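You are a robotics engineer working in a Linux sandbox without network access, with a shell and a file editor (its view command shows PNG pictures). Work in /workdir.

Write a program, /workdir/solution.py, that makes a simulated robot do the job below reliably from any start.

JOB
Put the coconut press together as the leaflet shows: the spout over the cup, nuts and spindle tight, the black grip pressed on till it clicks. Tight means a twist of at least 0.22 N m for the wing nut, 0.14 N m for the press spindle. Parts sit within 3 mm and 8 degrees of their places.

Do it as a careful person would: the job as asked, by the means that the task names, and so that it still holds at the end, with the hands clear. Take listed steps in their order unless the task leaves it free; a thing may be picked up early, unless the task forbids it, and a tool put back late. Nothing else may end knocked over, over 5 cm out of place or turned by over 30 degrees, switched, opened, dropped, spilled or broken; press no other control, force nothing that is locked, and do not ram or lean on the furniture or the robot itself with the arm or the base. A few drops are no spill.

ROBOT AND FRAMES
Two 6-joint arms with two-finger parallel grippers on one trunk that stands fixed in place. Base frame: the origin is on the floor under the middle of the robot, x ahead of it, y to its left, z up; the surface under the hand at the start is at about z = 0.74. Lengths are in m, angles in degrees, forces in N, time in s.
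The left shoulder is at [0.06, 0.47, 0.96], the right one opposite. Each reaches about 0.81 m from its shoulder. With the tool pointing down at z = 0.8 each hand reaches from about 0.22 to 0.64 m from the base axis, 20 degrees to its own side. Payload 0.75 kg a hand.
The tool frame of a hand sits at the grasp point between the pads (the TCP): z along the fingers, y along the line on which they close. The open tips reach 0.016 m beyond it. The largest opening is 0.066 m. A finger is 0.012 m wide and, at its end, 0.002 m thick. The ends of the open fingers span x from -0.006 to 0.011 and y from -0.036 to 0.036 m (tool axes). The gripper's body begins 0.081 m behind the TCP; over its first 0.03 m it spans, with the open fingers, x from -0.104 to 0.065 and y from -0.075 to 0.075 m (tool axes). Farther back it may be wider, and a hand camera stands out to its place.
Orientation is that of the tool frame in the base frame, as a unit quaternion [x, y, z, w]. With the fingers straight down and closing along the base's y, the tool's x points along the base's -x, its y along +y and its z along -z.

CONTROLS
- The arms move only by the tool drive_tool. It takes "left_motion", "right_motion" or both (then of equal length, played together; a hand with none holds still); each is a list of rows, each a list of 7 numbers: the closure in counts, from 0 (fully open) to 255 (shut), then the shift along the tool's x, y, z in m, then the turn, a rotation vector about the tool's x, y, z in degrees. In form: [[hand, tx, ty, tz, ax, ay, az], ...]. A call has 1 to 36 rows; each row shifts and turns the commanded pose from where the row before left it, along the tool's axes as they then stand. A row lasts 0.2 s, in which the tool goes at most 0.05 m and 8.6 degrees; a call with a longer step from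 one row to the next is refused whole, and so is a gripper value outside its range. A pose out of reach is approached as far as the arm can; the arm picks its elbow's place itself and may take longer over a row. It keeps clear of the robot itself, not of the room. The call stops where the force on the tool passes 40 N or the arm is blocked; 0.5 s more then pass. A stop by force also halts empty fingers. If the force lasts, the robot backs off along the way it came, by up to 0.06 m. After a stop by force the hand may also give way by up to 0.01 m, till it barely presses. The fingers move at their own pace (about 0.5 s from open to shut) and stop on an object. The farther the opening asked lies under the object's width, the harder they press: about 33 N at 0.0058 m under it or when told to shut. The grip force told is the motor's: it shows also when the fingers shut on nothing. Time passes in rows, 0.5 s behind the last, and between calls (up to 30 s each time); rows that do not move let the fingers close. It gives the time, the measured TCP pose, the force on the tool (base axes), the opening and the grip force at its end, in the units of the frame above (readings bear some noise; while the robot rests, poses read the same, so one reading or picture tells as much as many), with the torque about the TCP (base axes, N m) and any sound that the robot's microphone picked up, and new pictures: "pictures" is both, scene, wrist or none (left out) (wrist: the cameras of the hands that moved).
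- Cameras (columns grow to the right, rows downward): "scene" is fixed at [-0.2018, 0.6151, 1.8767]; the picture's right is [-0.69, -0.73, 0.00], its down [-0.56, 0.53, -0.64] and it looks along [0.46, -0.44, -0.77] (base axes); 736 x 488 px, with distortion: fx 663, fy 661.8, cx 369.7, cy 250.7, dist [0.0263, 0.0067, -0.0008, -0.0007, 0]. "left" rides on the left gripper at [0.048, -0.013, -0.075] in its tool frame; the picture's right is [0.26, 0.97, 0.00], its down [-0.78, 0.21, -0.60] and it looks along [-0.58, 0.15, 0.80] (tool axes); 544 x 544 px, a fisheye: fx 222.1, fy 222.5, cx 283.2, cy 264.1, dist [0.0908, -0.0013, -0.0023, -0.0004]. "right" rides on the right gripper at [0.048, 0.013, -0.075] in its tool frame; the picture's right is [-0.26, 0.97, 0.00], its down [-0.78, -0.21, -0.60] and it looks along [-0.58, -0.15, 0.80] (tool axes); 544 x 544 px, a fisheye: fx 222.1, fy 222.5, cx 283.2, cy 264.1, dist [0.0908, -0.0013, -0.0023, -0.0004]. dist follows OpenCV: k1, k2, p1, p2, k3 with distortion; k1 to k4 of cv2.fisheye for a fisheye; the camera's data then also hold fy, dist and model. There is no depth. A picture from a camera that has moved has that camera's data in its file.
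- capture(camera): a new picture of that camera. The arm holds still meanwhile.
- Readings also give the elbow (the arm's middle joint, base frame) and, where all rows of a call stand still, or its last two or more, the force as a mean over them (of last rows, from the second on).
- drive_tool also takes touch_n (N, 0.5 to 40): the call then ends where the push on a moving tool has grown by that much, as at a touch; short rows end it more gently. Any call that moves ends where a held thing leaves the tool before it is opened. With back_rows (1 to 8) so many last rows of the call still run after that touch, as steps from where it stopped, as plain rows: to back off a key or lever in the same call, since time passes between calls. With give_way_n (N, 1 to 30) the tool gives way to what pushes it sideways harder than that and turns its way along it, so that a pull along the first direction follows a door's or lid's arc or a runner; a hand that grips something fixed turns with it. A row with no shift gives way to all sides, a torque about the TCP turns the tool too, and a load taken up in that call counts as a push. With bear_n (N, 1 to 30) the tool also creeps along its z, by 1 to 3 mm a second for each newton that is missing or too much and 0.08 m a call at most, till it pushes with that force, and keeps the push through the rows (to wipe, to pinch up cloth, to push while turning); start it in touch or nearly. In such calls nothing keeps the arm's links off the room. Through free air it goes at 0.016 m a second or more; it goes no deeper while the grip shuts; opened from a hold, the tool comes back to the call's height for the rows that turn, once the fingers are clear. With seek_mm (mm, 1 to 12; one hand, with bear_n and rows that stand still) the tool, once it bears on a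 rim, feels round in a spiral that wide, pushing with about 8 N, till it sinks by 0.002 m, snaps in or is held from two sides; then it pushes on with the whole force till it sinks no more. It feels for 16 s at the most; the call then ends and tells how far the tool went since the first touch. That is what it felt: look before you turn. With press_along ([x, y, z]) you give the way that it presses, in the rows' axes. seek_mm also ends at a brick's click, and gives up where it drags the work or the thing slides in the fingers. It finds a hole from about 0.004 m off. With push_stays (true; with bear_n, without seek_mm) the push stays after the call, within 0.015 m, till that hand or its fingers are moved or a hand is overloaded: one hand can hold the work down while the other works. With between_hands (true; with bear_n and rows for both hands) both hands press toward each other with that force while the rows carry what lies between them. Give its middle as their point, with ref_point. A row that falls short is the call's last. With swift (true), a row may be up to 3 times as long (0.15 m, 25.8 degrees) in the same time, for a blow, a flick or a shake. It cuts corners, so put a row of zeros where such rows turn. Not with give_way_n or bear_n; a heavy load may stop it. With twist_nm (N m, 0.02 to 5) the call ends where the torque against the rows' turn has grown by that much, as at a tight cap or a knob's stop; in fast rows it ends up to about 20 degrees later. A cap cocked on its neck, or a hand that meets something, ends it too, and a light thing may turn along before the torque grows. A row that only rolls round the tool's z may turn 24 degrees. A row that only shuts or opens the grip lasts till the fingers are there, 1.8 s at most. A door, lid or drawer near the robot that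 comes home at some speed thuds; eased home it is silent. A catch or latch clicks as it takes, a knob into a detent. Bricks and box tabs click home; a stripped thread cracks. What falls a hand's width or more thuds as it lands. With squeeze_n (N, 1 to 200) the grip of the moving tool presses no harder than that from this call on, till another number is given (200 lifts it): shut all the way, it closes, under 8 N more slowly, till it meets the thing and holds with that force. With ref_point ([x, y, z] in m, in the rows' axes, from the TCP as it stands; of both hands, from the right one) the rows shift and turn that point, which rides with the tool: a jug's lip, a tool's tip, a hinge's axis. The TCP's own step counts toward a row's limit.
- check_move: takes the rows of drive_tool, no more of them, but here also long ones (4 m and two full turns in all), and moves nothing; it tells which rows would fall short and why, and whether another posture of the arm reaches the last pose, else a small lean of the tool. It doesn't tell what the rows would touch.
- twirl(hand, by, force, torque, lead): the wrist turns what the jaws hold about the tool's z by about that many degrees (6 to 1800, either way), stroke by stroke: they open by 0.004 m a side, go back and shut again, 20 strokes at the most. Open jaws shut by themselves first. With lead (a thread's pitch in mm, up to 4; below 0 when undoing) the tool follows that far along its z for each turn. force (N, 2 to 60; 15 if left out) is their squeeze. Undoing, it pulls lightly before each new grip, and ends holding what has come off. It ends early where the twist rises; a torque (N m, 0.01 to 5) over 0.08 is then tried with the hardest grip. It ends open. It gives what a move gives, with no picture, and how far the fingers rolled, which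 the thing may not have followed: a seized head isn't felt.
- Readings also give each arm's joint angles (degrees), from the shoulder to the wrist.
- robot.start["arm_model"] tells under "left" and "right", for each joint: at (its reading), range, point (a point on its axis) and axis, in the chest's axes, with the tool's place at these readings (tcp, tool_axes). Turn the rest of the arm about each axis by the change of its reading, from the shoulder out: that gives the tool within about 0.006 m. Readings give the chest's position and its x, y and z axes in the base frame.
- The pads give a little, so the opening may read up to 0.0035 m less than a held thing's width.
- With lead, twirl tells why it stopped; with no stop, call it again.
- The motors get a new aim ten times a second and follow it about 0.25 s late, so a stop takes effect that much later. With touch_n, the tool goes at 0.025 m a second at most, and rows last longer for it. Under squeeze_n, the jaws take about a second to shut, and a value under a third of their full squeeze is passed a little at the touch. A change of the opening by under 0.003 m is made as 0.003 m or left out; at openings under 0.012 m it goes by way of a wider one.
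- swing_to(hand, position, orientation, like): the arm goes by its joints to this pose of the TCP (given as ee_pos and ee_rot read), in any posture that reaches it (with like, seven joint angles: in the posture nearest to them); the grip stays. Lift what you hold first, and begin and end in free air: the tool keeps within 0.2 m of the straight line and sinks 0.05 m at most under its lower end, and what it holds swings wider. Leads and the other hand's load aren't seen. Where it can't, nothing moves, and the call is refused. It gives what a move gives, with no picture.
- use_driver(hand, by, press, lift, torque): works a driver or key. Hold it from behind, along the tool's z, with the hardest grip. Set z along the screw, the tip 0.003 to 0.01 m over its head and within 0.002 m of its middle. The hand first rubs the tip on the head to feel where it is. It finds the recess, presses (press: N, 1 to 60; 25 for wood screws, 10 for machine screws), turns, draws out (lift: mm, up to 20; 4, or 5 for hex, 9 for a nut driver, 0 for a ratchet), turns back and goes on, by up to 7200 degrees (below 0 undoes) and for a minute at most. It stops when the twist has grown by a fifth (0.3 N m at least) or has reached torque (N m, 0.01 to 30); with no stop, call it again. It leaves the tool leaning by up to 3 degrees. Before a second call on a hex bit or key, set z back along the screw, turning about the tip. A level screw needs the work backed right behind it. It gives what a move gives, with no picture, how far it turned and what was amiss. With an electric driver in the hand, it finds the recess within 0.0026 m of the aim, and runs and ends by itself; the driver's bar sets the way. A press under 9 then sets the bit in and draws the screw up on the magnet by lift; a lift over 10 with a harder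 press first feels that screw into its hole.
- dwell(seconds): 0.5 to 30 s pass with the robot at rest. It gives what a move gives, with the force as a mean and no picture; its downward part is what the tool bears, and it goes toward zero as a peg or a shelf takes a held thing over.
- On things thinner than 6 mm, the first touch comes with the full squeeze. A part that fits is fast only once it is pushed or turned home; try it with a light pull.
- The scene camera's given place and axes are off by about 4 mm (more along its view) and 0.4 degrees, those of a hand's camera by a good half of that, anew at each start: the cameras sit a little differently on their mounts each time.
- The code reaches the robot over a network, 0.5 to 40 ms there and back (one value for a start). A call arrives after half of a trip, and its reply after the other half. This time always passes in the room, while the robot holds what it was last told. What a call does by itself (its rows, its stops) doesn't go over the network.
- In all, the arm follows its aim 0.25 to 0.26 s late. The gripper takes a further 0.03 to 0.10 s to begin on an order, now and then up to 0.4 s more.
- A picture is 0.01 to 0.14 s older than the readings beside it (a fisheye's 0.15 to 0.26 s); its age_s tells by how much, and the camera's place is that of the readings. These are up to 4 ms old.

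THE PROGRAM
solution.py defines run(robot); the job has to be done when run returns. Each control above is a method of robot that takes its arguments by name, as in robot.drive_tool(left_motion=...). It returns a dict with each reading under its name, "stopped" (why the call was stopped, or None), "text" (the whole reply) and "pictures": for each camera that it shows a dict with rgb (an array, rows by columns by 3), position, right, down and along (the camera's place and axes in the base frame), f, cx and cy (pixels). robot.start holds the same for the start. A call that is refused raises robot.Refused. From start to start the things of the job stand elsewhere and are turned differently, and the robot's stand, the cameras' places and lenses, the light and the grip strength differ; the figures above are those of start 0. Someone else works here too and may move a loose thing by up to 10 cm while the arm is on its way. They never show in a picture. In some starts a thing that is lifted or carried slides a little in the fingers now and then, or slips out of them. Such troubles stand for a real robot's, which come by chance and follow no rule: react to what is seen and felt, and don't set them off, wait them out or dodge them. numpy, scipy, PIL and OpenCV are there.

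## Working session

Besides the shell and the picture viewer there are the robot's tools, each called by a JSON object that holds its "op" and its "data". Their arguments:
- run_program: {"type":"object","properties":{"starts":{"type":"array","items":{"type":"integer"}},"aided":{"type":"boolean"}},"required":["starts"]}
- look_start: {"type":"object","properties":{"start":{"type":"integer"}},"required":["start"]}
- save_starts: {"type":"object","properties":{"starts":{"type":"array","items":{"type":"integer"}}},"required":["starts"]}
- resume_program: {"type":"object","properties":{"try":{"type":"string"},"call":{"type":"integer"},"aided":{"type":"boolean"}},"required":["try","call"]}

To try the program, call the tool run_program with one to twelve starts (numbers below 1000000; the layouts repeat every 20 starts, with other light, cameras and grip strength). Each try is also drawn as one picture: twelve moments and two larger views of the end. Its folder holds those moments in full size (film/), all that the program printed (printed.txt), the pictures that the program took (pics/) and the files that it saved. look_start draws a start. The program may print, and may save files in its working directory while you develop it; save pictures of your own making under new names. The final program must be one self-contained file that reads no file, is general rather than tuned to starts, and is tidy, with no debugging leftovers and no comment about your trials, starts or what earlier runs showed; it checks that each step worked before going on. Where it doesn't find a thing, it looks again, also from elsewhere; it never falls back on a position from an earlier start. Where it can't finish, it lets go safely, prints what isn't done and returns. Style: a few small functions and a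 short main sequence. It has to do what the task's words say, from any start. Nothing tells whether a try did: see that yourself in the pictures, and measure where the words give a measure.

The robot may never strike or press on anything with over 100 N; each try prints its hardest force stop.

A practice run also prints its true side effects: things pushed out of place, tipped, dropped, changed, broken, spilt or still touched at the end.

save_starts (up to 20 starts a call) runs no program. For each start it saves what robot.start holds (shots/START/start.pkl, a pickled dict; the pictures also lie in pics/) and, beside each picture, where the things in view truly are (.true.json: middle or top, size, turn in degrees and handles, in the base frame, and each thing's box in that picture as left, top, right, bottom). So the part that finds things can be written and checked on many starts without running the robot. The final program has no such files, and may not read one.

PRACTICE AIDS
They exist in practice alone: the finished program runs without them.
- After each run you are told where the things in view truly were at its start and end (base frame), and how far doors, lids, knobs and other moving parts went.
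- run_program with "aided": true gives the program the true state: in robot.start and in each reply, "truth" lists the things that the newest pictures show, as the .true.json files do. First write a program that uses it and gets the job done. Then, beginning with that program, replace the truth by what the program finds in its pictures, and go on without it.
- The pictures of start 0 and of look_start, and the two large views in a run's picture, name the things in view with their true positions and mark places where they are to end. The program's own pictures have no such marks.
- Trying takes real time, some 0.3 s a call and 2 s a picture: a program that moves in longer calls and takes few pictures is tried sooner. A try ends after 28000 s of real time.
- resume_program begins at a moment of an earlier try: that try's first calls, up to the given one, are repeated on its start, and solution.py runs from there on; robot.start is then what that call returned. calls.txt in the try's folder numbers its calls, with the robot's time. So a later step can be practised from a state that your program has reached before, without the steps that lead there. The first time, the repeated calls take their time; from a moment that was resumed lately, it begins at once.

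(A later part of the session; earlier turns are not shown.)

View /workdir/tmp/a.png

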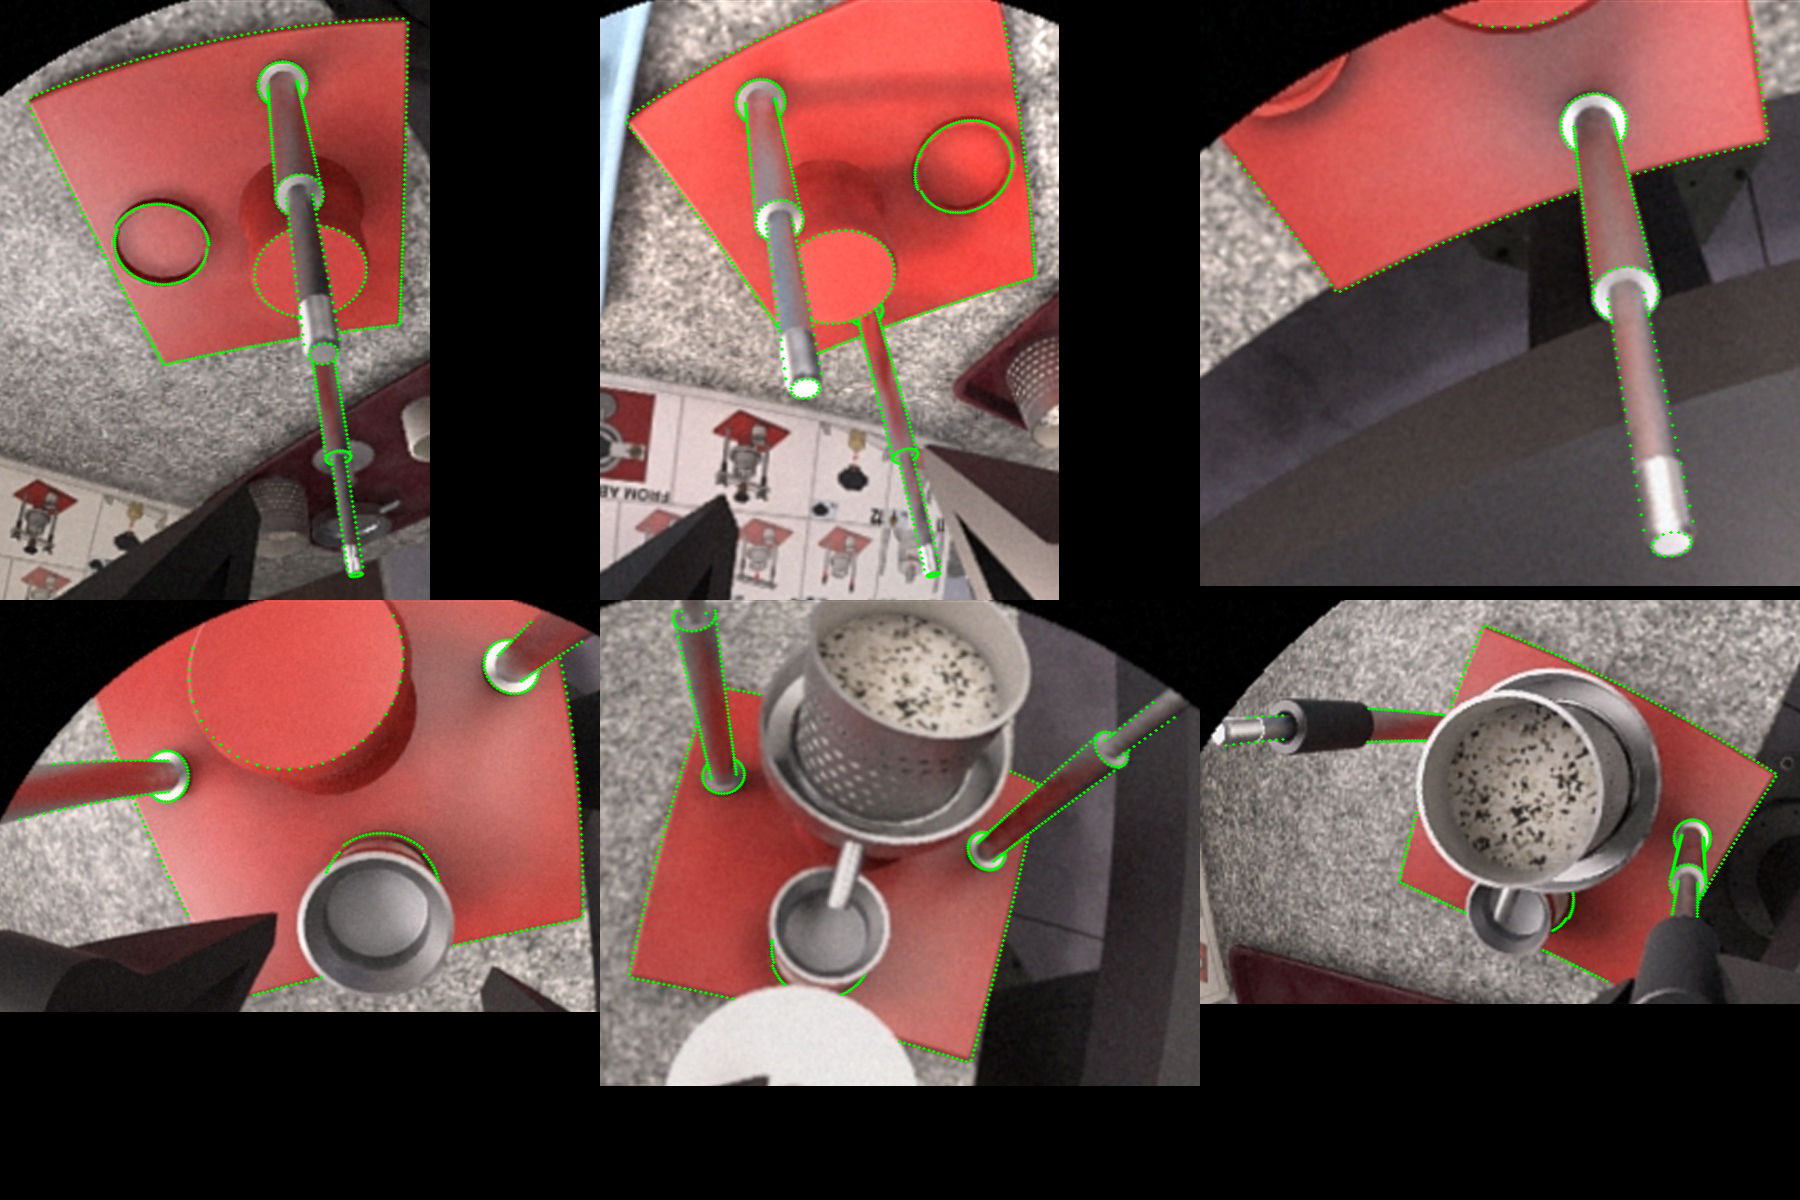

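```bash
cd /workdir; ls; ls p; wc -l p/*; cat build.py
```

```text
build.py
dev.py
off.py
p
pics
runs
shots
show.sh
solution.py
src
start0
tmp
a_geometry.py
b_vision.py
c_shapes.py
d_world.py
e_plan.py
f_bench.py
g_frame.py
h_place.py
x1.py
x2.py
x3.py
x4.py
x5.py
x6.py
x7.py
zz_debug.py
  114 p/a_geometry.py
  291 p/b_vision.py
  138 p/c_shapes.py
  264 p/d_world.py
   97 p/e_plan.py
  106 p/f_bench.py
  129 p/g_frame.py
  137 p/h_place.py
   56 p/x1.py
   19 p/x2.py
   11 p/x3.py
   51 p/x4.py
   36 p/x5.py
    8 p/x6.py
    5 p/x7.py
  122 p/zz_debug.py
 1584 total
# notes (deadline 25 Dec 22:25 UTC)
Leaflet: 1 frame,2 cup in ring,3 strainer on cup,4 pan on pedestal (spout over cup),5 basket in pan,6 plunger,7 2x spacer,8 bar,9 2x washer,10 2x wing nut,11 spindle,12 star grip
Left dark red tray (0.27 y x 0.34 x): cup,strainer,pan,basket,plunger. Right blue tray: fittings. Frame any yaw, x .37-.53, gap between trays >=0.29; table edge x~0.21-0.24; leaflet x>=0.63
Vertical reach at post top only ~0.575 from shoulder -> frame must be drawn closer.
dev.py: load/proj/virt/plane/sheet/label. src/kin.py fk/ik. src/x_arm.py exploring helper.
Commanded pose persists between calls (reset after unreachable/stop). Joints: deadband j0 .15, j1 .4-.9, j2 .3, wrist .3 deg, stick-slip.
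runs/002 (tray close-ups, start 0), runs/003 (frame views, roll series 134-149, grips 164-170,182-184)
src/vis.py: View, Shape (edges+occluders), Fit (edge fit). src/models.py: finger_outline (mount calibration; tip x -1.1..8.8, z 16.4, inner face slopes 5.7deg), finger_bulk. dev.bundle() refines shape params. dev.pairs(run) maps pics->log entries; dev.mount_of.
Frame (own axes, x along .2): plate h 8, pedestal r28 top z71 at y=+30, posts x=+-75.7 y=30 (foot r11.6 z14, lower r7 to z134, upper r4 to 204), ring y=-54 r 26..28 z~14. Reading error smooth (joint offsets ~2deg wrist), repeatable .4mm.
"""python3 build.py [p/xN.py] [debug] [ck=runs/../ck_N.pkl]  ->  solution.py"""
import sys,re,glob,base64,zlib
files=sorted(f for f in glob.glob('/workdir/p/[a-y]_*.py'))
main=[a for a in sys.argv[1:] if a.endswith('.py') and '=' not in a]
if main: files=[f for f in files if not f.endswith('_main.py')]+main
s=''.join(re.sub(r'^from [a-z]_\w+ import \*\n','',open(f).read(),flags=re.M) for f in files).rstrip()+'\n'
ck=[a[3:] for a in sys.argv[1:] if a.startswith('ck=')]
if 'debug' in sys.argv or ck:
    s=s.replace('bench = Bench(robot)','bench = setup(robot)')
    s+='\n\nRESUME = %r\n'%(base64.b64encode(zlib.compress(open(ck[0],'rb').read())).decode() if ck else None)+open('/workdir/p/zz_debug.py').read()
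else:
    s=re.sub(r'^.*# debug\n','',s,flags=re.M)
out=[a[4:] for a in sys.argv[1:] if a.startswith('out=')]
open(out[0] if out else '/workdir/solution.py','w').write(s); print(len(s.splitlines()),'lines')
```

```bash
cd /workdir; cat p/a_geometry.py p/b_vision.py p/c_shapes.py
```

```text
"""Assembles the coconut press with two arms, guided by the hand cameras.

Every thing is a small edge model that is fitted to the pictures. One Kalman filter holds the things' poses
together with the errors of the arms' readings, so that each picture also calibrates the arm that took it.
"""
import cv2
import numpy as np
from scipy.linalg import block_diag
from scipy.ndimage import maximum_filter
from scipy.signal import fftconvolve
from scipy.spatial import ConvexHull
from scipy.spatial.transform import Rotation

X, Y, Z = np.eye(3)
MM, DEG = 0.001, np.pi / 180
TABLE = 0.74
inv, norm = np.linalg.inv, np.linalg.norm


class Trouble(Exception):
    """A step has not worked."""


# ---------------------------------------------------------------- poses

def turn(vector):
    return cv2.Rodrigues(np.asarray(vector, float))[0]


def pose(place=(0, 0, 0), axes=None):
    T = np.eye(4)
    T[:3, 3] = place
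    if axes is not None:
        T[:3, :3] = axes
    return T


def flat(x=0.0, y=0.0, z=0.0, yaw=0.0):
    return pose((x, y, z), turn(Z * yaw))


def raised(T, height):
    return pose(Z * height) @ T


def apply(T, points):
    return np.asarray(points, float) @ T[:3, :3].T + T[:3, 3]


def nudge(T, d):
    """T shifted and turned by the six numbers d, in its own axes."""
    return T @ pose(d[:3], turn(d[3:]))


def between(A, B):
    """The six numbers by which A has to be nudged to give B."""
    D = inv(A) @ B
    return np.r_[D[:3, 3], Rotation.from_matrix(D[:3, :3]).as_rotvec()]


def yaw_of(T):
    return np.arctan2(T[1, 0] - T[0, 1], T[0, 0] + T[1, 1])


def tilt_of(T):
    return np.arccos(min(1.0, abs(T[2, 2])))


def wrapped(angle, period=2 * np.pi):
    return (angle + period / 2) % period - period / 2


def unit(v):
    return v / (norm(v, axis=-1, keepdims=True) + 1e-12)


def spread(mm, deg):
    return np.r_[np.ones(3) * mm * MM, np.ones(3) * deg * DEG]


def pointing(place, yaw=0.0, lean=0.0):
    """A tool pose: fingers down, the camera facing along yaw, the tips leaning that way by lean."""
    return pose(place, turn(Z * yaw) @ turn(Y * (np.pi - lean)))


# ---------------------------------------------------------------- the arms' links

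UPPER, FORE, HAND, BEND = 0.30594, 0.3, 0.1997, np.arctan2(0.06, 0.3)
LOWEST, HIGHEST = np.radians([[-170, -100, 24, -170, 8, -170], [170, 66, 174, 170, 122, 170]])


def tool_at(shoulder, q):
    base = turn(Z * q[0])
    forearm = base @ turn(Y * (q[1] + q[2]))
    axes = forearm @ turn(Z * q[3]) @ turn(Y * q[4]) @ turn(Z * q[5])
    return pose(shoulder + base @ turn(Y * (q[1] + BEND))[:, 2] * UPPER + forearm[:, 2] * FORE + axes[:, 2] * HAND, axes)


def point_slope(q, point):
    """How a point that rides with the tool moves with each joint."""
    return np.array([apply(tool_at(0, q + d) - tool_at(0, q), point) for d in 1e-6 * np.eye(6)]).T / 1e-6


def joints_for(shoulder, T):
    """The joint angles for a tool pose; the elbow comes out straight where the pose is too far."""
    wrist = T[:3, 3] - T[:3, 2] * HAND - shoulder
    bend = np.arccos(min(1.0, (wrist @ wrist - UPPER ** 2 - FORE ** 2) / (2 * UPPER * FORE)))
    waist = np.arctan2(wrist[1], wrist[0])
    upper = np.arctan2(norm(wrist[:2]), wrist[2]) - np.arctan2(FORE * np.sin(bend), UPPER + FORE * np.cos(bend))
    M = (turn(Z * waist) @ turn(Y * (upper + bend))).T @ T[:3, :3]
    return np.array([waist, upper - BEND, bend + BEND, np.arctan2(M[1, 2], M[0, 2]),
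                     np.arccos(np.clip(M[2, 2], -1, 1)), np.arctan2(M[2, 1], -M[2, 0])])


from a_geometry import *
# ---------------------------------------------------------------- pictures and edge models

class View:
    """One fisheye picture: its lens and its colour layers."""

    def __init__(self, pic):
        self.pic = pic
        rgb = pic["rgb"].astype(np.float32)
        lum = rgb.mean(2)
        grey = (np.ptp(rgb, axis=2) < 0.3 * lum) & (lum > 70) & (rgb.max(2) < 245)
        white = np.median(rgb[grey] / lum[grey, None], 0) if grey.sum() > 500 else np.ones(3)
        self.rgb = rgb = (rgb / white).astype(np.float32)
        layers = np.dstack([rgb.mean(2), rgb[..., 0] - rgb[..., 1], rgb[..., 2] - rgb[..., 1]])
        self.layers = cv2.GaussianBlur(layers, (0, 0), 0.6)

    def pixels(self, Q):
        """Where points given in the camera's axes show."""
        pic, k = self.pic, self.pic["dist"]
        r = np.hypot(Q[..., 0], Q[..., 1]) + 1e-12
        a = np.arctan2(r, Q[..., 2])
        s = a * np.polyval([k[3], k[2], k[1], k[0], 1], a * a) / r
        return np.stack([pic["f"] * Q[..., 0] * s + pic["cx"], pic["fy"] * Q[..., 1] * s + pic["cy"]], -1)

    def inside(self, uv, margin=4):
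        h, w = self.rgb.shape[:2]
        u, v = uv[..., 0], uv[..., 1]
        return ((np.hypot(u - self.pic["cx"], v - self.pic["cy"]) < 272 - margin)
                & (u > margin) & (v > margin) & (u < w - margin) & (v < min(h, 440) - margin))

    def at(self, image, uv):
        shape = uv.shape[:-1]
        flat_uv = uv.reshape(-1, 2).astype(np.float32)
        count = len(flat_uv)
        grid = np.resize(flat_uv, (count // 1000 + 1, 1000, 2))
        out = cv2.remap(image, grid, None, cv2.INTER_CUBIC, borderMode=cv2.BORDER_REPLICATE)
        return out.reshape((-1,) + image.shape[2:])[:count].reshape(shape + image.shape[2:])


# An edge's kind says what is greater on its inner side than on its outer side.
LIGHT, DARK, RED, UNRED, BLUE, UNBLUE, ANY = range(7)


class Shape:
    """A rigid thing as edges to look for and solids that hide what lies behind them."""

    def __init__(self, step=0.003):
        self.step, self.fixed, self.walls, self.tubes, self.bands, self.hulls, self.creases = step, [], [], [], [], [], []

    def line(self, a, b, kind, weight=1.0, facing=None):
        """A straight edge; seen from above, its inner side is on the left of the way from a to b."""
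        a, b = np.array(a, float), np.array(b, float)
        n = max(2, int(norm(b - a) / self.step))
        P = a + np.outer((np.arange(n) + 0.5) / n, b - a)
        self._add(P, np.tile(unit(b - a), (n, 1)), kind, weight, facing)
        return self

    def circle(self, r, z, kind, weight=1.0, at=(0, 0), facing=None):
        n = max(16, int(2 * np.pi * r / self.step))
        a = (np.arange(n) + 0.5) * 2 * np.pi / n
        out = np.c_[np.cos(a), np.sin(a), 0 * a]
        self._add(out * r + [at[0], at[1], z], np.cross(Z, out), kind, weight, facing)
        return self

    def _add(self, P, T, kind, weight, facing):
        self.fixed.append((P, T, kind, weight, facing))

    def wall(self, r0, z0, r1, z1, kind, weight=1.0, at=(0, 0)):
        """The two outlines of an upright round wall."""
        self.walls.append((np.array([at[0], at[1], 0.0]), r0, z0, r1, z1, kind, weight))
        return self

    def lathe(self, profile, at=(0, 0)):
        self.bands += [(at[0], at[1], *a, *b) for a, b in zip(profile, profile[1:])]
        return self

    def box(self, low, high):
        return self.hull([(x, y, z) for x in (low[0], high[0]) for y in (low[1], high[1]) for z in (low[2], high[2])])

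    def hull(self, corners, kind=None, pairs=()):
        """A convex solid; the edges between the given pairs of corners count where they are its outline."""
        corners = np.array(corners, float)
        self.hulls.append(ConvexHull(corners).equations)
        for i, j in pairs:
            n = max(2, int(norm(corners[j] - corners[i]) / self.step))
            P = corners[i] + np.outer((np.arange(n) + 0.5) / n, corners[j] - corners[i])
            self.creases.append((P, corners, kind))
        return self

    def edges(self, eye):
        """Points, tangents, kinds and weights of the edges, for a camera at eye."""
        out = []
        for P, T, kind, weight, facing in self.fixed:
            keep = np.ones(len(P), bool)
            if facing is not None:
                keep = np.sum(unit(eye - P) * np.cross(T, Z), 1) * facing > (0.05 if facing > 0 else -0.05)
            out.append((P[keep], T[keep], kind, weight))
        for P, corners, kind in self.creases:
            way = unit(P[-1] - P[0])
            side = (corners - P[0]) @ unit(np.cross(way, eye - P[0]))
            if side.max() < 1e-4 or side.min() > -1e-4:
                out.append((P, np.tile(way * -np.sign(side.sum()), (len(P), 1)), kind, 1))
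        for P, T, r, kind, weight in self.tubes:
            out.append((P + r * unit(np.cross(T, eye - P)), T, kind, weight))
        for c, r0, z0, r1, z1, kind, weight in self.walls:
            e, slope = eye - c, (r1 - r0) / (z1 - z0)
            cos = (r0 + slope * (e[2] - z0)) / (np.hypot(e[0], e[1]) + 1e-9)
            if abs(cos) > 0.8:
                continue
            n = max(2, int((z1 - z0) / self.step))
            for side in (1, -1):
                a = np.arctan2(e[1], e[0]) + side * np.arccos(cos)
                way = np.array([np.cos(a), np.sin(a), 0])
                low, high = c + way * r0 + Z * z0, c + way * r1 + Z * z1
                P = low + np.outer((np.arange(n) + 0.5) / n, high - low)
                out.append((P, np.tile(side * unit(high - low), (n, 1)), kind, weight))
        return (np.vstack([o[0] for o in out]), np.vstack([o[1] for o in out]),
                np.concatenate([np.full(len(o[0]), o[2]) for o in out]),
                np.concatenate([np.full(len(o[0]), float(o[3])) for o in out]))

    def skin(self, step=0.01):
        """Points spread over the round solids and along the fixed edges."""
        points = [P[::int(step / self.step)] for P, *_ in self.fixed]
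        for x, y, r0, z0, r1, z1 in self.bands:
            for r, z in np.linspace((r0, z0), (r1, z1), int(np.hypot(r1 - r0, z1 - z0) / step) + 2):
                a = np.linspace(0, 2 * np.pi, int(2 * np.pi * r / step) + 4)[1:]
                points.append(np.c_[x + r * np.cos(a), y + r * np.sin(a), z + 0 * a])
        return np.vstack(points)

    def hides(self, eye, P, slack=0.002):
        """Which of the points P are hidden from eye by this thing."""
        D = P - eye
        last = 1 - slack / norm(D, axis=1)
        hidden = np.zeros(len(P), bool)
        with np.errstate(divide="ignore", invalid="ignore"):
            for faces in self.hulls:
                rate = D @ faces[:, :3].T
                t = -(faces[:, :3] @ eye + faces[:, 3] + 5e-5) / rate
                enter, leave = np.where(rate < 0, t, -np.inf).max(1), np.where(rate >= 0, t, np.inf).min(1)
                hidden |= (enter < leave) & (enter < last) & (leave > 0)
            for x, y, r0, z0, r1, z1 in self.bands:
                e = eye - [x, y, 0]
                if z0 == z1:
                    t = (z0 - e[2]) / D[:, 2]
                    r = np.hypot(e[0] + t * D[:, 0], e[1] + t * D[:, 1])
                    hidden |= (t > 0) & (t < last) & (r >= min(r0, r1)) & (r < max(r0, r1) - 1e-5)
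                    continue
                slope = (r1 - r0) / (z1 - z0)
                r = r0 - 2e-5 + slope * (e[2] - z0)
                a = D[:, 0] ** 2 + D[:, 1] ** 2 - (slope * D[:, 2]) ** 2
                b = D[:, :2] @ e[:2] - r * slope * D[:, 2]
                root = np.sqrt(b * b - a * (e[:2] @ e[:2] - r * r))
                for t in ((-b - root) / a, (-b + root) / a):
                    z = e[2] + t * D[:, 2]
                    hidden |= (t > 0) & (t < last) & (z > min(z0, z1)) & (z < max(z0, z1))
        return hidden


def visible_edges(view, shape, T, others=()):
    """The edges of a thing at T (camera's axes) that show beside the other things, and what share of it they are."""
    eye = inv(T)[:3, 3]
    P, tangent, kind, weight = shape.edges(eye)
    Q, facing = apply(T, P), ~shape.hides(eye, P)
    keep = facing & view.inside(view.pixels(Q))
    for other, place in others:
        back = inv(place)
        keep &= ~other.hides(back[:3, 3], apply(back, Q))
    return P[keep], tangent[keep], kind[keep], weight[keep], keep.sum() / max(1, facing.sum())


def edge_lines(view, T, P, tangent):
    """Pixels, outward normals and lengths in pixels for each metre of edge points."""
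    uv = view.pixels(apply(T, P))
    way = (view.pixels(apply(T, P + 1e-5 * tangent)) - uv) / 1e-5
    length = norm(way, axis=-1)
    return uv, np.stack([-way[..., 1], way[..., 0]], -1) / length[..., None], length


def contrast(view, uv, normal, kind):
    """How strongly the picture shows an edge of this kind at uv, relative to the light there."""
    a, b = view.at(view.layers, uv - 0.6 * normal), view.at(view.layers, uv + 0.6 * normal)
    d = a - b
    choices = [d[..., 0], -d[..., 0], d[..., 1], -d[..., 1], d[..., 2], -d[..., 2],
               np.sqrt(d[..., 0] ** 2 + 0.3 * d[..., 1] ** 2 + 0.3 * d[..., 2] ** 2)]
    return np.choose(np.broadcast_to(kind, d.shape[:-1]), choices), (a[..., 0] + b[..., 0]) / 2


def edge_candidates(view, uv, normal, kind, reach):
    """For each edge point the offsets along its normal at which the picture has such an edge, and their worth."""
    offsets = np.arange(-reach - 1, reach + 1.01, 0.5)
    along = np.c_[normal[:, 1], -normal[:, 0]]
    grid = uv[:, None, None] + offsets[:, None, None] * normal[:, None, None] + np.array([-1, 0, 1])[:, None] * along[:, None, None]
    c, lum = contrast(view, grid, normal[:, None, None], kind[:, None, None])
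    c, lum = c.mean(2), lum.mean(2)
    left, mid, right = c[:, :-2], c[:, 1:-1], c[:, 2:]
    peak = (mid > left) & (mid >= right) & (mid > 1.5)
    strength = np.where(peak, mid / (lum[:, 1:-1] + 40), 0)
    place = offsets[1:-1] + 0.25 * (left - right) / np.minimum(left - 2 * mid + right, -1e-6)
    best = np.argsort(-strength, 1)[:, :max(2, int(reach / 2.5))]
    strength = np.take_along_axis(strength, best, 1)
    return np.where(strength > 0, np.take_along_axis(place, best, 1), 1e3), strength ** 2 / (strength ** 2 + 0.05 ** 2)


class Fit:
    """The pose of a thing in the camera's axes, fitted to its edges near a guess."""

    def __init__(self, view, shape, guess, cov, others=(), riders=(), start=None):
        root = np.linalg.cholesky(cov)
        self.T, self.cov, self.score, self.shown = guess if start is None else start, cov, 0.0, 0.0
        for stage in range(0 if start is None else 1, 3):
            blockers = list(others) + [(s, self.T @ place) for s, place in riders]
            P, tangent, kind, weight, shown = visible_edges(view, shape, self.T, blockers)
            if len(P) < 8:
                return
            uv, normal, length = edge_lines(view, self.T, P, tangent)
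            weight = weight * np.minimum(1, length * shape.step / 3)
            J = np.stack([np.sum((view.pixels(apply(nudge(self.T, d), P)) - uv) * normal, 1) / 1e-5
                          for d in 1e-5 * np.eye(6)], 1)
            A = J @ root
            now = np.linalg.solve(root, between(guess, self.T))
            wide = np.clip(2.5 * np.percentile(norm(A, axis=1), 80), 3, 45)
            span = wide if stage == 0 else min(wide, 7 - 2 * stage)
            offset, worth = edge_candidates(view, uv, normal, kind, np.ceil(span))
            starts = self._starts(A, offset, worth, weight) if stage == 0 else np.zeros((1, 6))
            widths = [w for w in (8, 5, 3, 2, 1.5, 1, 0.8, 0.7, 0.7) if w <= max(1, span / 3)]
            step, match, hold = self._settle(A, offset, worth, weight, now, starts, widths)
            self.T = nudge(self.T, root @ step)
        self.score, self.shown = np.sum(weight * match) / weight.sum(), shown
        self.cov = root @ inv(np.eye(6) + A.T @ (hold[:, None] * A)) @ root.T

    def merit(self):
        """The score, lowered where only a part of the thing shows."""
        return self.score - 0.5 * (1 - self.shown) ** 2

    @staticmethod
    def _starts(A, offset, worth, weight):
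        """The most promising of many poses spread as widely as the guess is unsure."""
        tries = np.random.default_rng(0).normal(size=(3000, 6))
        tries[0] = 0
        some = slice(None, None, len(A) // 150 + 1)
        width = np.clip(0.3 * np.median(norm(A, axis=1)), 0.8, 4)
        miss = (offset[some] - (tries @ A[some].T)[..., None]).astype(np.float32)
        score = (worth[some] * np.exp(-0.5 * (miss / width) ** 2)).max(2) @ weight[some]
        return tries[np.argsort(-score)[:24]]

    @staticmethod
    def _settle(A, offset, worth, weight, now, steps, widths):
        trust = weight * min(1.0, 60 / weight.sum()) / 0.5 ** 2
        for width in widths:
            miss = offset - (steps @ A.T)[..., None]
            pull = worth / (1 + (miss / (1.5 * width)) ** 2) ** 2
            pick = pull.argmax(2)[..., None]
            match = np.take_along_axis(pull, pick, 2)[..., 0]
            aim = np.take_along_axis(np.broadcast_to(offset, miss.shape), pick, 2)[..., 0]
            hold = match * trust / max(1, width) ** 2
            H = np.einsum("kn,ni,nj->kij", hold, A, A, optimize=True) + np.eye(6)
            steps = np.linalg.solve(H, ((hold * aim) @ A - now)[..., None])[..., 0]
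        best = np.argmax(match @ trust * 0.25 - 0.5 * np.sum((now + steps) ** 2, 1))
        return steps[best], match[best], hold[best]


def likely_places(view, camera, shape, foot, region, yaws, cell):
    """Scores and poses, the best first, at which the picture shows the upper edges of a shape standing at foot."""
    P, tangent, kind, weight = shape.edges(Z)
    shown = ~shape.hides(Z, P) & (abs(tangent[:, 2]) < 0.5)
    P, kind, weight = P[shown], kind[shown], weight[shown] / weight[shown].sum()
    spots, inward, levels = P @ [1, 1j, 0] / cell, tangent[shown] @ [1j, -1, 0], np.round(P[:, 2] / (3 * cell))
    rim = int(abs(spots).max()) + 2
    xs, ys = (np.arange(low - rim * cell, high + rim * cell, cell) for low, high in region)
    grid = np.stack(np.meshgrid(xs, ys, [foot], indexing="ij"), -1)[:, :, 0]
    score = np.zeros((len(yaws), len(xs) - 2 * rim, len(ys) - 2 * rim))
    for level, sort in set(zip(levels, kind)):
        here = (levels == level) & (kind == sort)
        uv = view.pixels(apply(inv(camera), grid + Z * P[here, 2].mean()))
        image = cv2.GaussianBlur(view.at(view.layers, uv), (0, 0), 0.7)
        dx, dy = np.gradient(image, axis=(0, 1))
        slope = (dx + 1j * dy) / (image[..., :1] + 40) * view.inside(uv)[..., None]
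        if sort == ANY:
            power, field = 2, (slope ** 2).sum(2) / ((abs(slope) ** 2).sum(2) + 0.03 ** 2)
        else:
            power, field = 1, (-1) ** sort * slope[..., sort // 2] / np.hypot(abs(slope[..., sort // 2]), 0.03)
        for layer, spin in zip(score, np.exp(1j * np.array(yaws))):
            at, kernel = np.round(spots[here] * spin), np.zeros((2 * rim + 1,) * 2, complex)
            index = rim - at.real.astype(int), rim - at.imag.astype(int)
            np.add.at(kernel, index, weight[here] * np.conj(inward[here] * spin) ** power)
            layer += fftconvolve(field, kernel, "valid").real
    peaks = np.argwhere(score == maximum_filter(score, (5, 7, 7), mode=("wrap", "nearest", "nearest")))
    peaks = peaks[np.argsort(-score[tuple(peaks.T)])]
    return [(score[k, i, j], flat(xs[i + rim], ys[j + rim], foot, yaws[k])) for k, i, j in peaks[:20]]


from b_vision import *
# ---------------------------------------------------------------- the things' shapes

def finger_outline(gap):
    shape = Shape(1.2 * MM)
    corners = MM * np.array([(8.8, 0.12, 16.4), (-1.1, 0.12, 16.4), (8.8, 1.76, 16.4), (-1.1, 1.76, 16.4),
                             (13.5, 3.2, -8.8), (13.9, 12.45, -8.8), (-24.2, 6.44, -48), (-24.2, 12, -48)])
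    window = MM * np.array([(2.5, 2.0, -3), (-13.3, 6.4, -48), (10.6, 5.8, -42)])
    for side in (1, -1):
        shape.hull((corners + Y * gap / 2) * [1, side, 1], ANY, [(0, 1), (0, 2), (0, 4), (2, 5), (1, 6)])
        apex, *feet = (window + Y * gap / 2) * [1, side, 1]
        for foot in feet:
            shape.line(apex, foot, ANY, 0.6)
    return shape


def finger_bulk(gap):
    shape = Shape()
    blade = [(9.7, -0.7, 17), (-2, -0.7, 17), (9.7, 2.6, 17), (-2, 2.6, 17),
             (20, 5, -34), (20, 25, -34), (-26, 5.6, -50), (-26, 14, -50)]
    knuckle = [(x, y, z) for y in (5.5, 25) for x, z in ((19, -33), (25, -44), (26, -56), (-24, -50), (-24, -75), (24, -75))]
    for side in (1, -1):
        for part in (blade, knuckle):
            shape.hull((np.array(part) * MM + Y * gap / 2) * [1, side, 1])
    return shape


def frame_shape():
    shape = Shape(0.003)
    corners = np.array([[-1, -1], [1, -1], [1, 1], [-1, 1], [-1, -1]]) * [0.0997, 0.0897]
    for a, b in zip(corners, corners[1:]):
        shape.line([*a, 0.008], [*b, 0.008], RED)
    shape.circle(0.028, 0.0705, LIGHT, at=(0, 0.03)).lathe([(0, 0.0705), (0.028, 0.0705), (0.029, 0)], (0, 0.03))
    shape.step = 0.0015
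    for x in (-0.0753, 0.0753):
        at = (x, 0.03)
        shape.circle(0.0116, 0.013, UNRED, at=at).circle(0.007, 0.1335, LIGHT, at=at).circle(0.00315, 0.204, LIGHT, at=at)
        shape.wall(0.007, 0.013, 0.007, 0.1335, ANY, 0.5, at).wall(0.004, 0.1335, 0.004, 0.202, ANY, 0.5, at)
        shape.lathe([(0, 0.204), (0.00315, 0.204), (0.004, 0.202), (0.004, 0.1335), (0.007, 0.1335), (0.007, 0)], at)
    shape.circle(0.026, 0.0145, DARK, at=(0, -0.054), facing=-1).circle(0.028, 0.0145, LIGHT, at=(0, -0.054), facing=1)
    shape.step = 0.003
    return shape


def tray_shape(kind):
    shape, points, tangents = Shape(0.005), [], []
    arc = (np.arange(7) + 0.5) / 7 * np.pi / 2
    for quarter in range(4):
        u, v = (0.114, 0.149) if quarter % 2 == 0 else (0.149, 0.114)
        t, axes = np.arange(0.0025 - v, v, 0.005), turn(Z * quarter * np.pi / 2)
        points += [np.c_[u + 0.018 + 0 * t, t, 0.014 + 0 * t] @ axes.T,
                   np.c_[u + 0.018 * np.cos(arc), v + 0.018 * np.sin(arc), 0.014 + 0 * arc] @ axes.T]
        tangents += [np.tile(Y, (len(t), 1)) @ axes.T, np.c_[-np.sin(arc), np.cos(arc), 0 * arc] @ axes.T]
    shape.tubes.append((np.vstack(points), np.vstack(tangents), 0.003, kind, 1))
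    return shape


def vessel(outer, inner, height, floor, step):
    shape = Shape(step).circle(outer, height, LIGHT).circle(inner, height, DARK).circle(inner, floor, ANY, 0.5)
    shape.wall(outer, 0, outer, height, ANY, 0.7).circle(outer, 0.0005, ANY, 0.7)
    return shape.lathe([(outer, 0), (outer, height), (inner, height), (inner, floor), (0, floor)])


def strainer_shape():
    shape = Shape(0.002).circle(0.0266, 0.024, LIGHT).circle(0.0243, 0.024, DARK)
    shape.circle(0.0194, 0.0156, DARK).circle(0.0194, 0.003, LIGHT, 0.5)
    return shape.lathe(MM * np.array([(21, 0), (21, 15), (26.6, 24), (24.3, 24), (19.4, 15.6), (19.4, 3), (0, 3)]))


def pan_shape():
    shape = Shape(0.003).circle(0.052, 0.028, LIGHT).circle(0.0497, 0.028, DARK)
    shape.circle(0.0383, 0.0127, ANY, 0.5).circle(0.0515, 0.0103, ANY, 0.5)
    spout = np.linspace((0, -0.053, 0.0146), (0, -0.075, 0.0118), 12)
    shape.tubes += [(spout, np.tile(-Y * side, (12, 1)), 0.0035, ANY, 1.5) for side in (1, -1)]
    shape.line((-0.0025, -0.0766, 0.0138), (0.0025, -0.0766, 0.0138), ANY)
    return shape.lathe(MM * np.array([(0, 10.3), (51.5, 10.3), (52, 28), (49.7, 28), (49.5, 12.3), (0, 12.3)]))


def plunger_shape():
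    shape = Shape(0.002).circle(0.032, 0.006, LIGHT).circle(0.0085, 0.038, ANY).circle(0.0085, 0.006, ANY)
    shape.wall(0.0085, 0.006, 0.0085, 0.038, ANY)
    return shape.lathe(MM * np.array([(32, 0), (32, 6), (8.5, 6), (8.5, 38), (0, 38)]))


def spacer_shape():
    shape = Shape(0.0015).circle(0.0093, 0.04, ANY).circle(0.0046, 0.0394, DARK).circle(0.0093, 0, DARK)
    shape.wall(0.0093, 0, 0.0093, 0.04, DARK)
    return shape.lathe(MM * np.array([(9.3, 0), (9.3, 40), (6, 40), (4.6, 39.4)]))


def bar_shape():
    shape = Shape(0.003)
    corners = np.array([[-1, -1], [1, -1], [1, 1], [-1, 1], [-1, -1]]) * [0.094, 0.015]
    for a, b in zip(corners, corners[1:]):
        shape.line([*a, 0.014], [*b, 0.014], ANY)
    shape.step = 0.0015
    for x, radius in ((-0.075, 0.00465), (0, 0.0065), (0.075, 0.00465)):
        shape.circle(radius, 0.014, DARK, at=(x, 0))
    shape.step = 0.003
    return shape.box((-0.094, -0.015, 0), (0.094, 0.015, 0.014))


def washer_shape():
    shape = Shape(0.0015).circle(0.0125, 0.004, UNBLUE, facing=-1).circle(0.0125, 0, UNBLUE, facing=1)
    shape.circle(0.0044, 0.004, BLUE, facing=-1)
    return shape.lathe([(0.0125, 0), (0.0125, 0.004), (0.0044, 0.004)])


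def nut_shape():
    shape = Shape(0.001).circle(0.0083, 0.0117, LIGHT).circle(0.0044, 0.0117, DARK)
    for side in (1, -1):
        crest = [(6.2, -1.7, 11.7), (10.5, -1.7, 21.7), (19.4, -1.7, 22), (19.4, 1.7, 22), (10.5, 1.7, 21.7), (6.2, 1.7, 11.7)]
        keel = [(8, 1.7, 2), (8, -1.7, 2), (19.4, 1.7, 14), (19.4, -1.7, 14)]
        corners = MM * np.array(crest + keel) * [side, side, 1]
        for a, b in zip(corners[:5], corners[1:6]):
            shape.line(a, b, ANY)
        shape.hull(corners)
    return shape.lathe([(0.009, 0), (0.0083, 0.0117), (0.0044, 0.0117)])


def spindle_shape():
    shape = Shape(0.0015).circle(0.0146, 0.047, UNBLUE, facing=-1).circle(0.0146, 0.028, UNBLUE, facing=1)
    shape.circle(0.0034, 0.06, ANY).circle(0.0048, 0.0493, ANY).circle(0.0132, 0.0493, ANY, 0.5, facing=1)
    shape.wall(0.0146, 0.028, 0.0146, 0.047, UNBLUE).wall(0.0048, 0.0493, 0.0048, 0.058, ANY)
    return shape.lathe(MM * np.array([(14.6, 28), (14.6, 47), (13.2, 49.3), (4.8, 49.3), (4.8, 58.5), (3.4, 60), (0, 60)]))


def star_shape():
    def outline(a, z):
        radius = 0.0246 - 0.0019 * np.cos(6 * a)
        return np.c_[radius * np.cos(a), radius * np.sin(a), z + 0 * a]

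    shape, a = Shape(0.002), (np.arange(78) + 0.5) / 78 * 2 * np.pi
    for z, facing in ((0.0265, -1), (0.0158, 1)):
        shape.fixed.append((outline(a, z), unit(outline(a + 1e-4, z) - outline(a, z)), DARK, 1, facing))
    return shape.lathe(MM * np.array([(10, 0), (10, 16), (20, 16), (20, 26.5), (0, 26.5)]))
```

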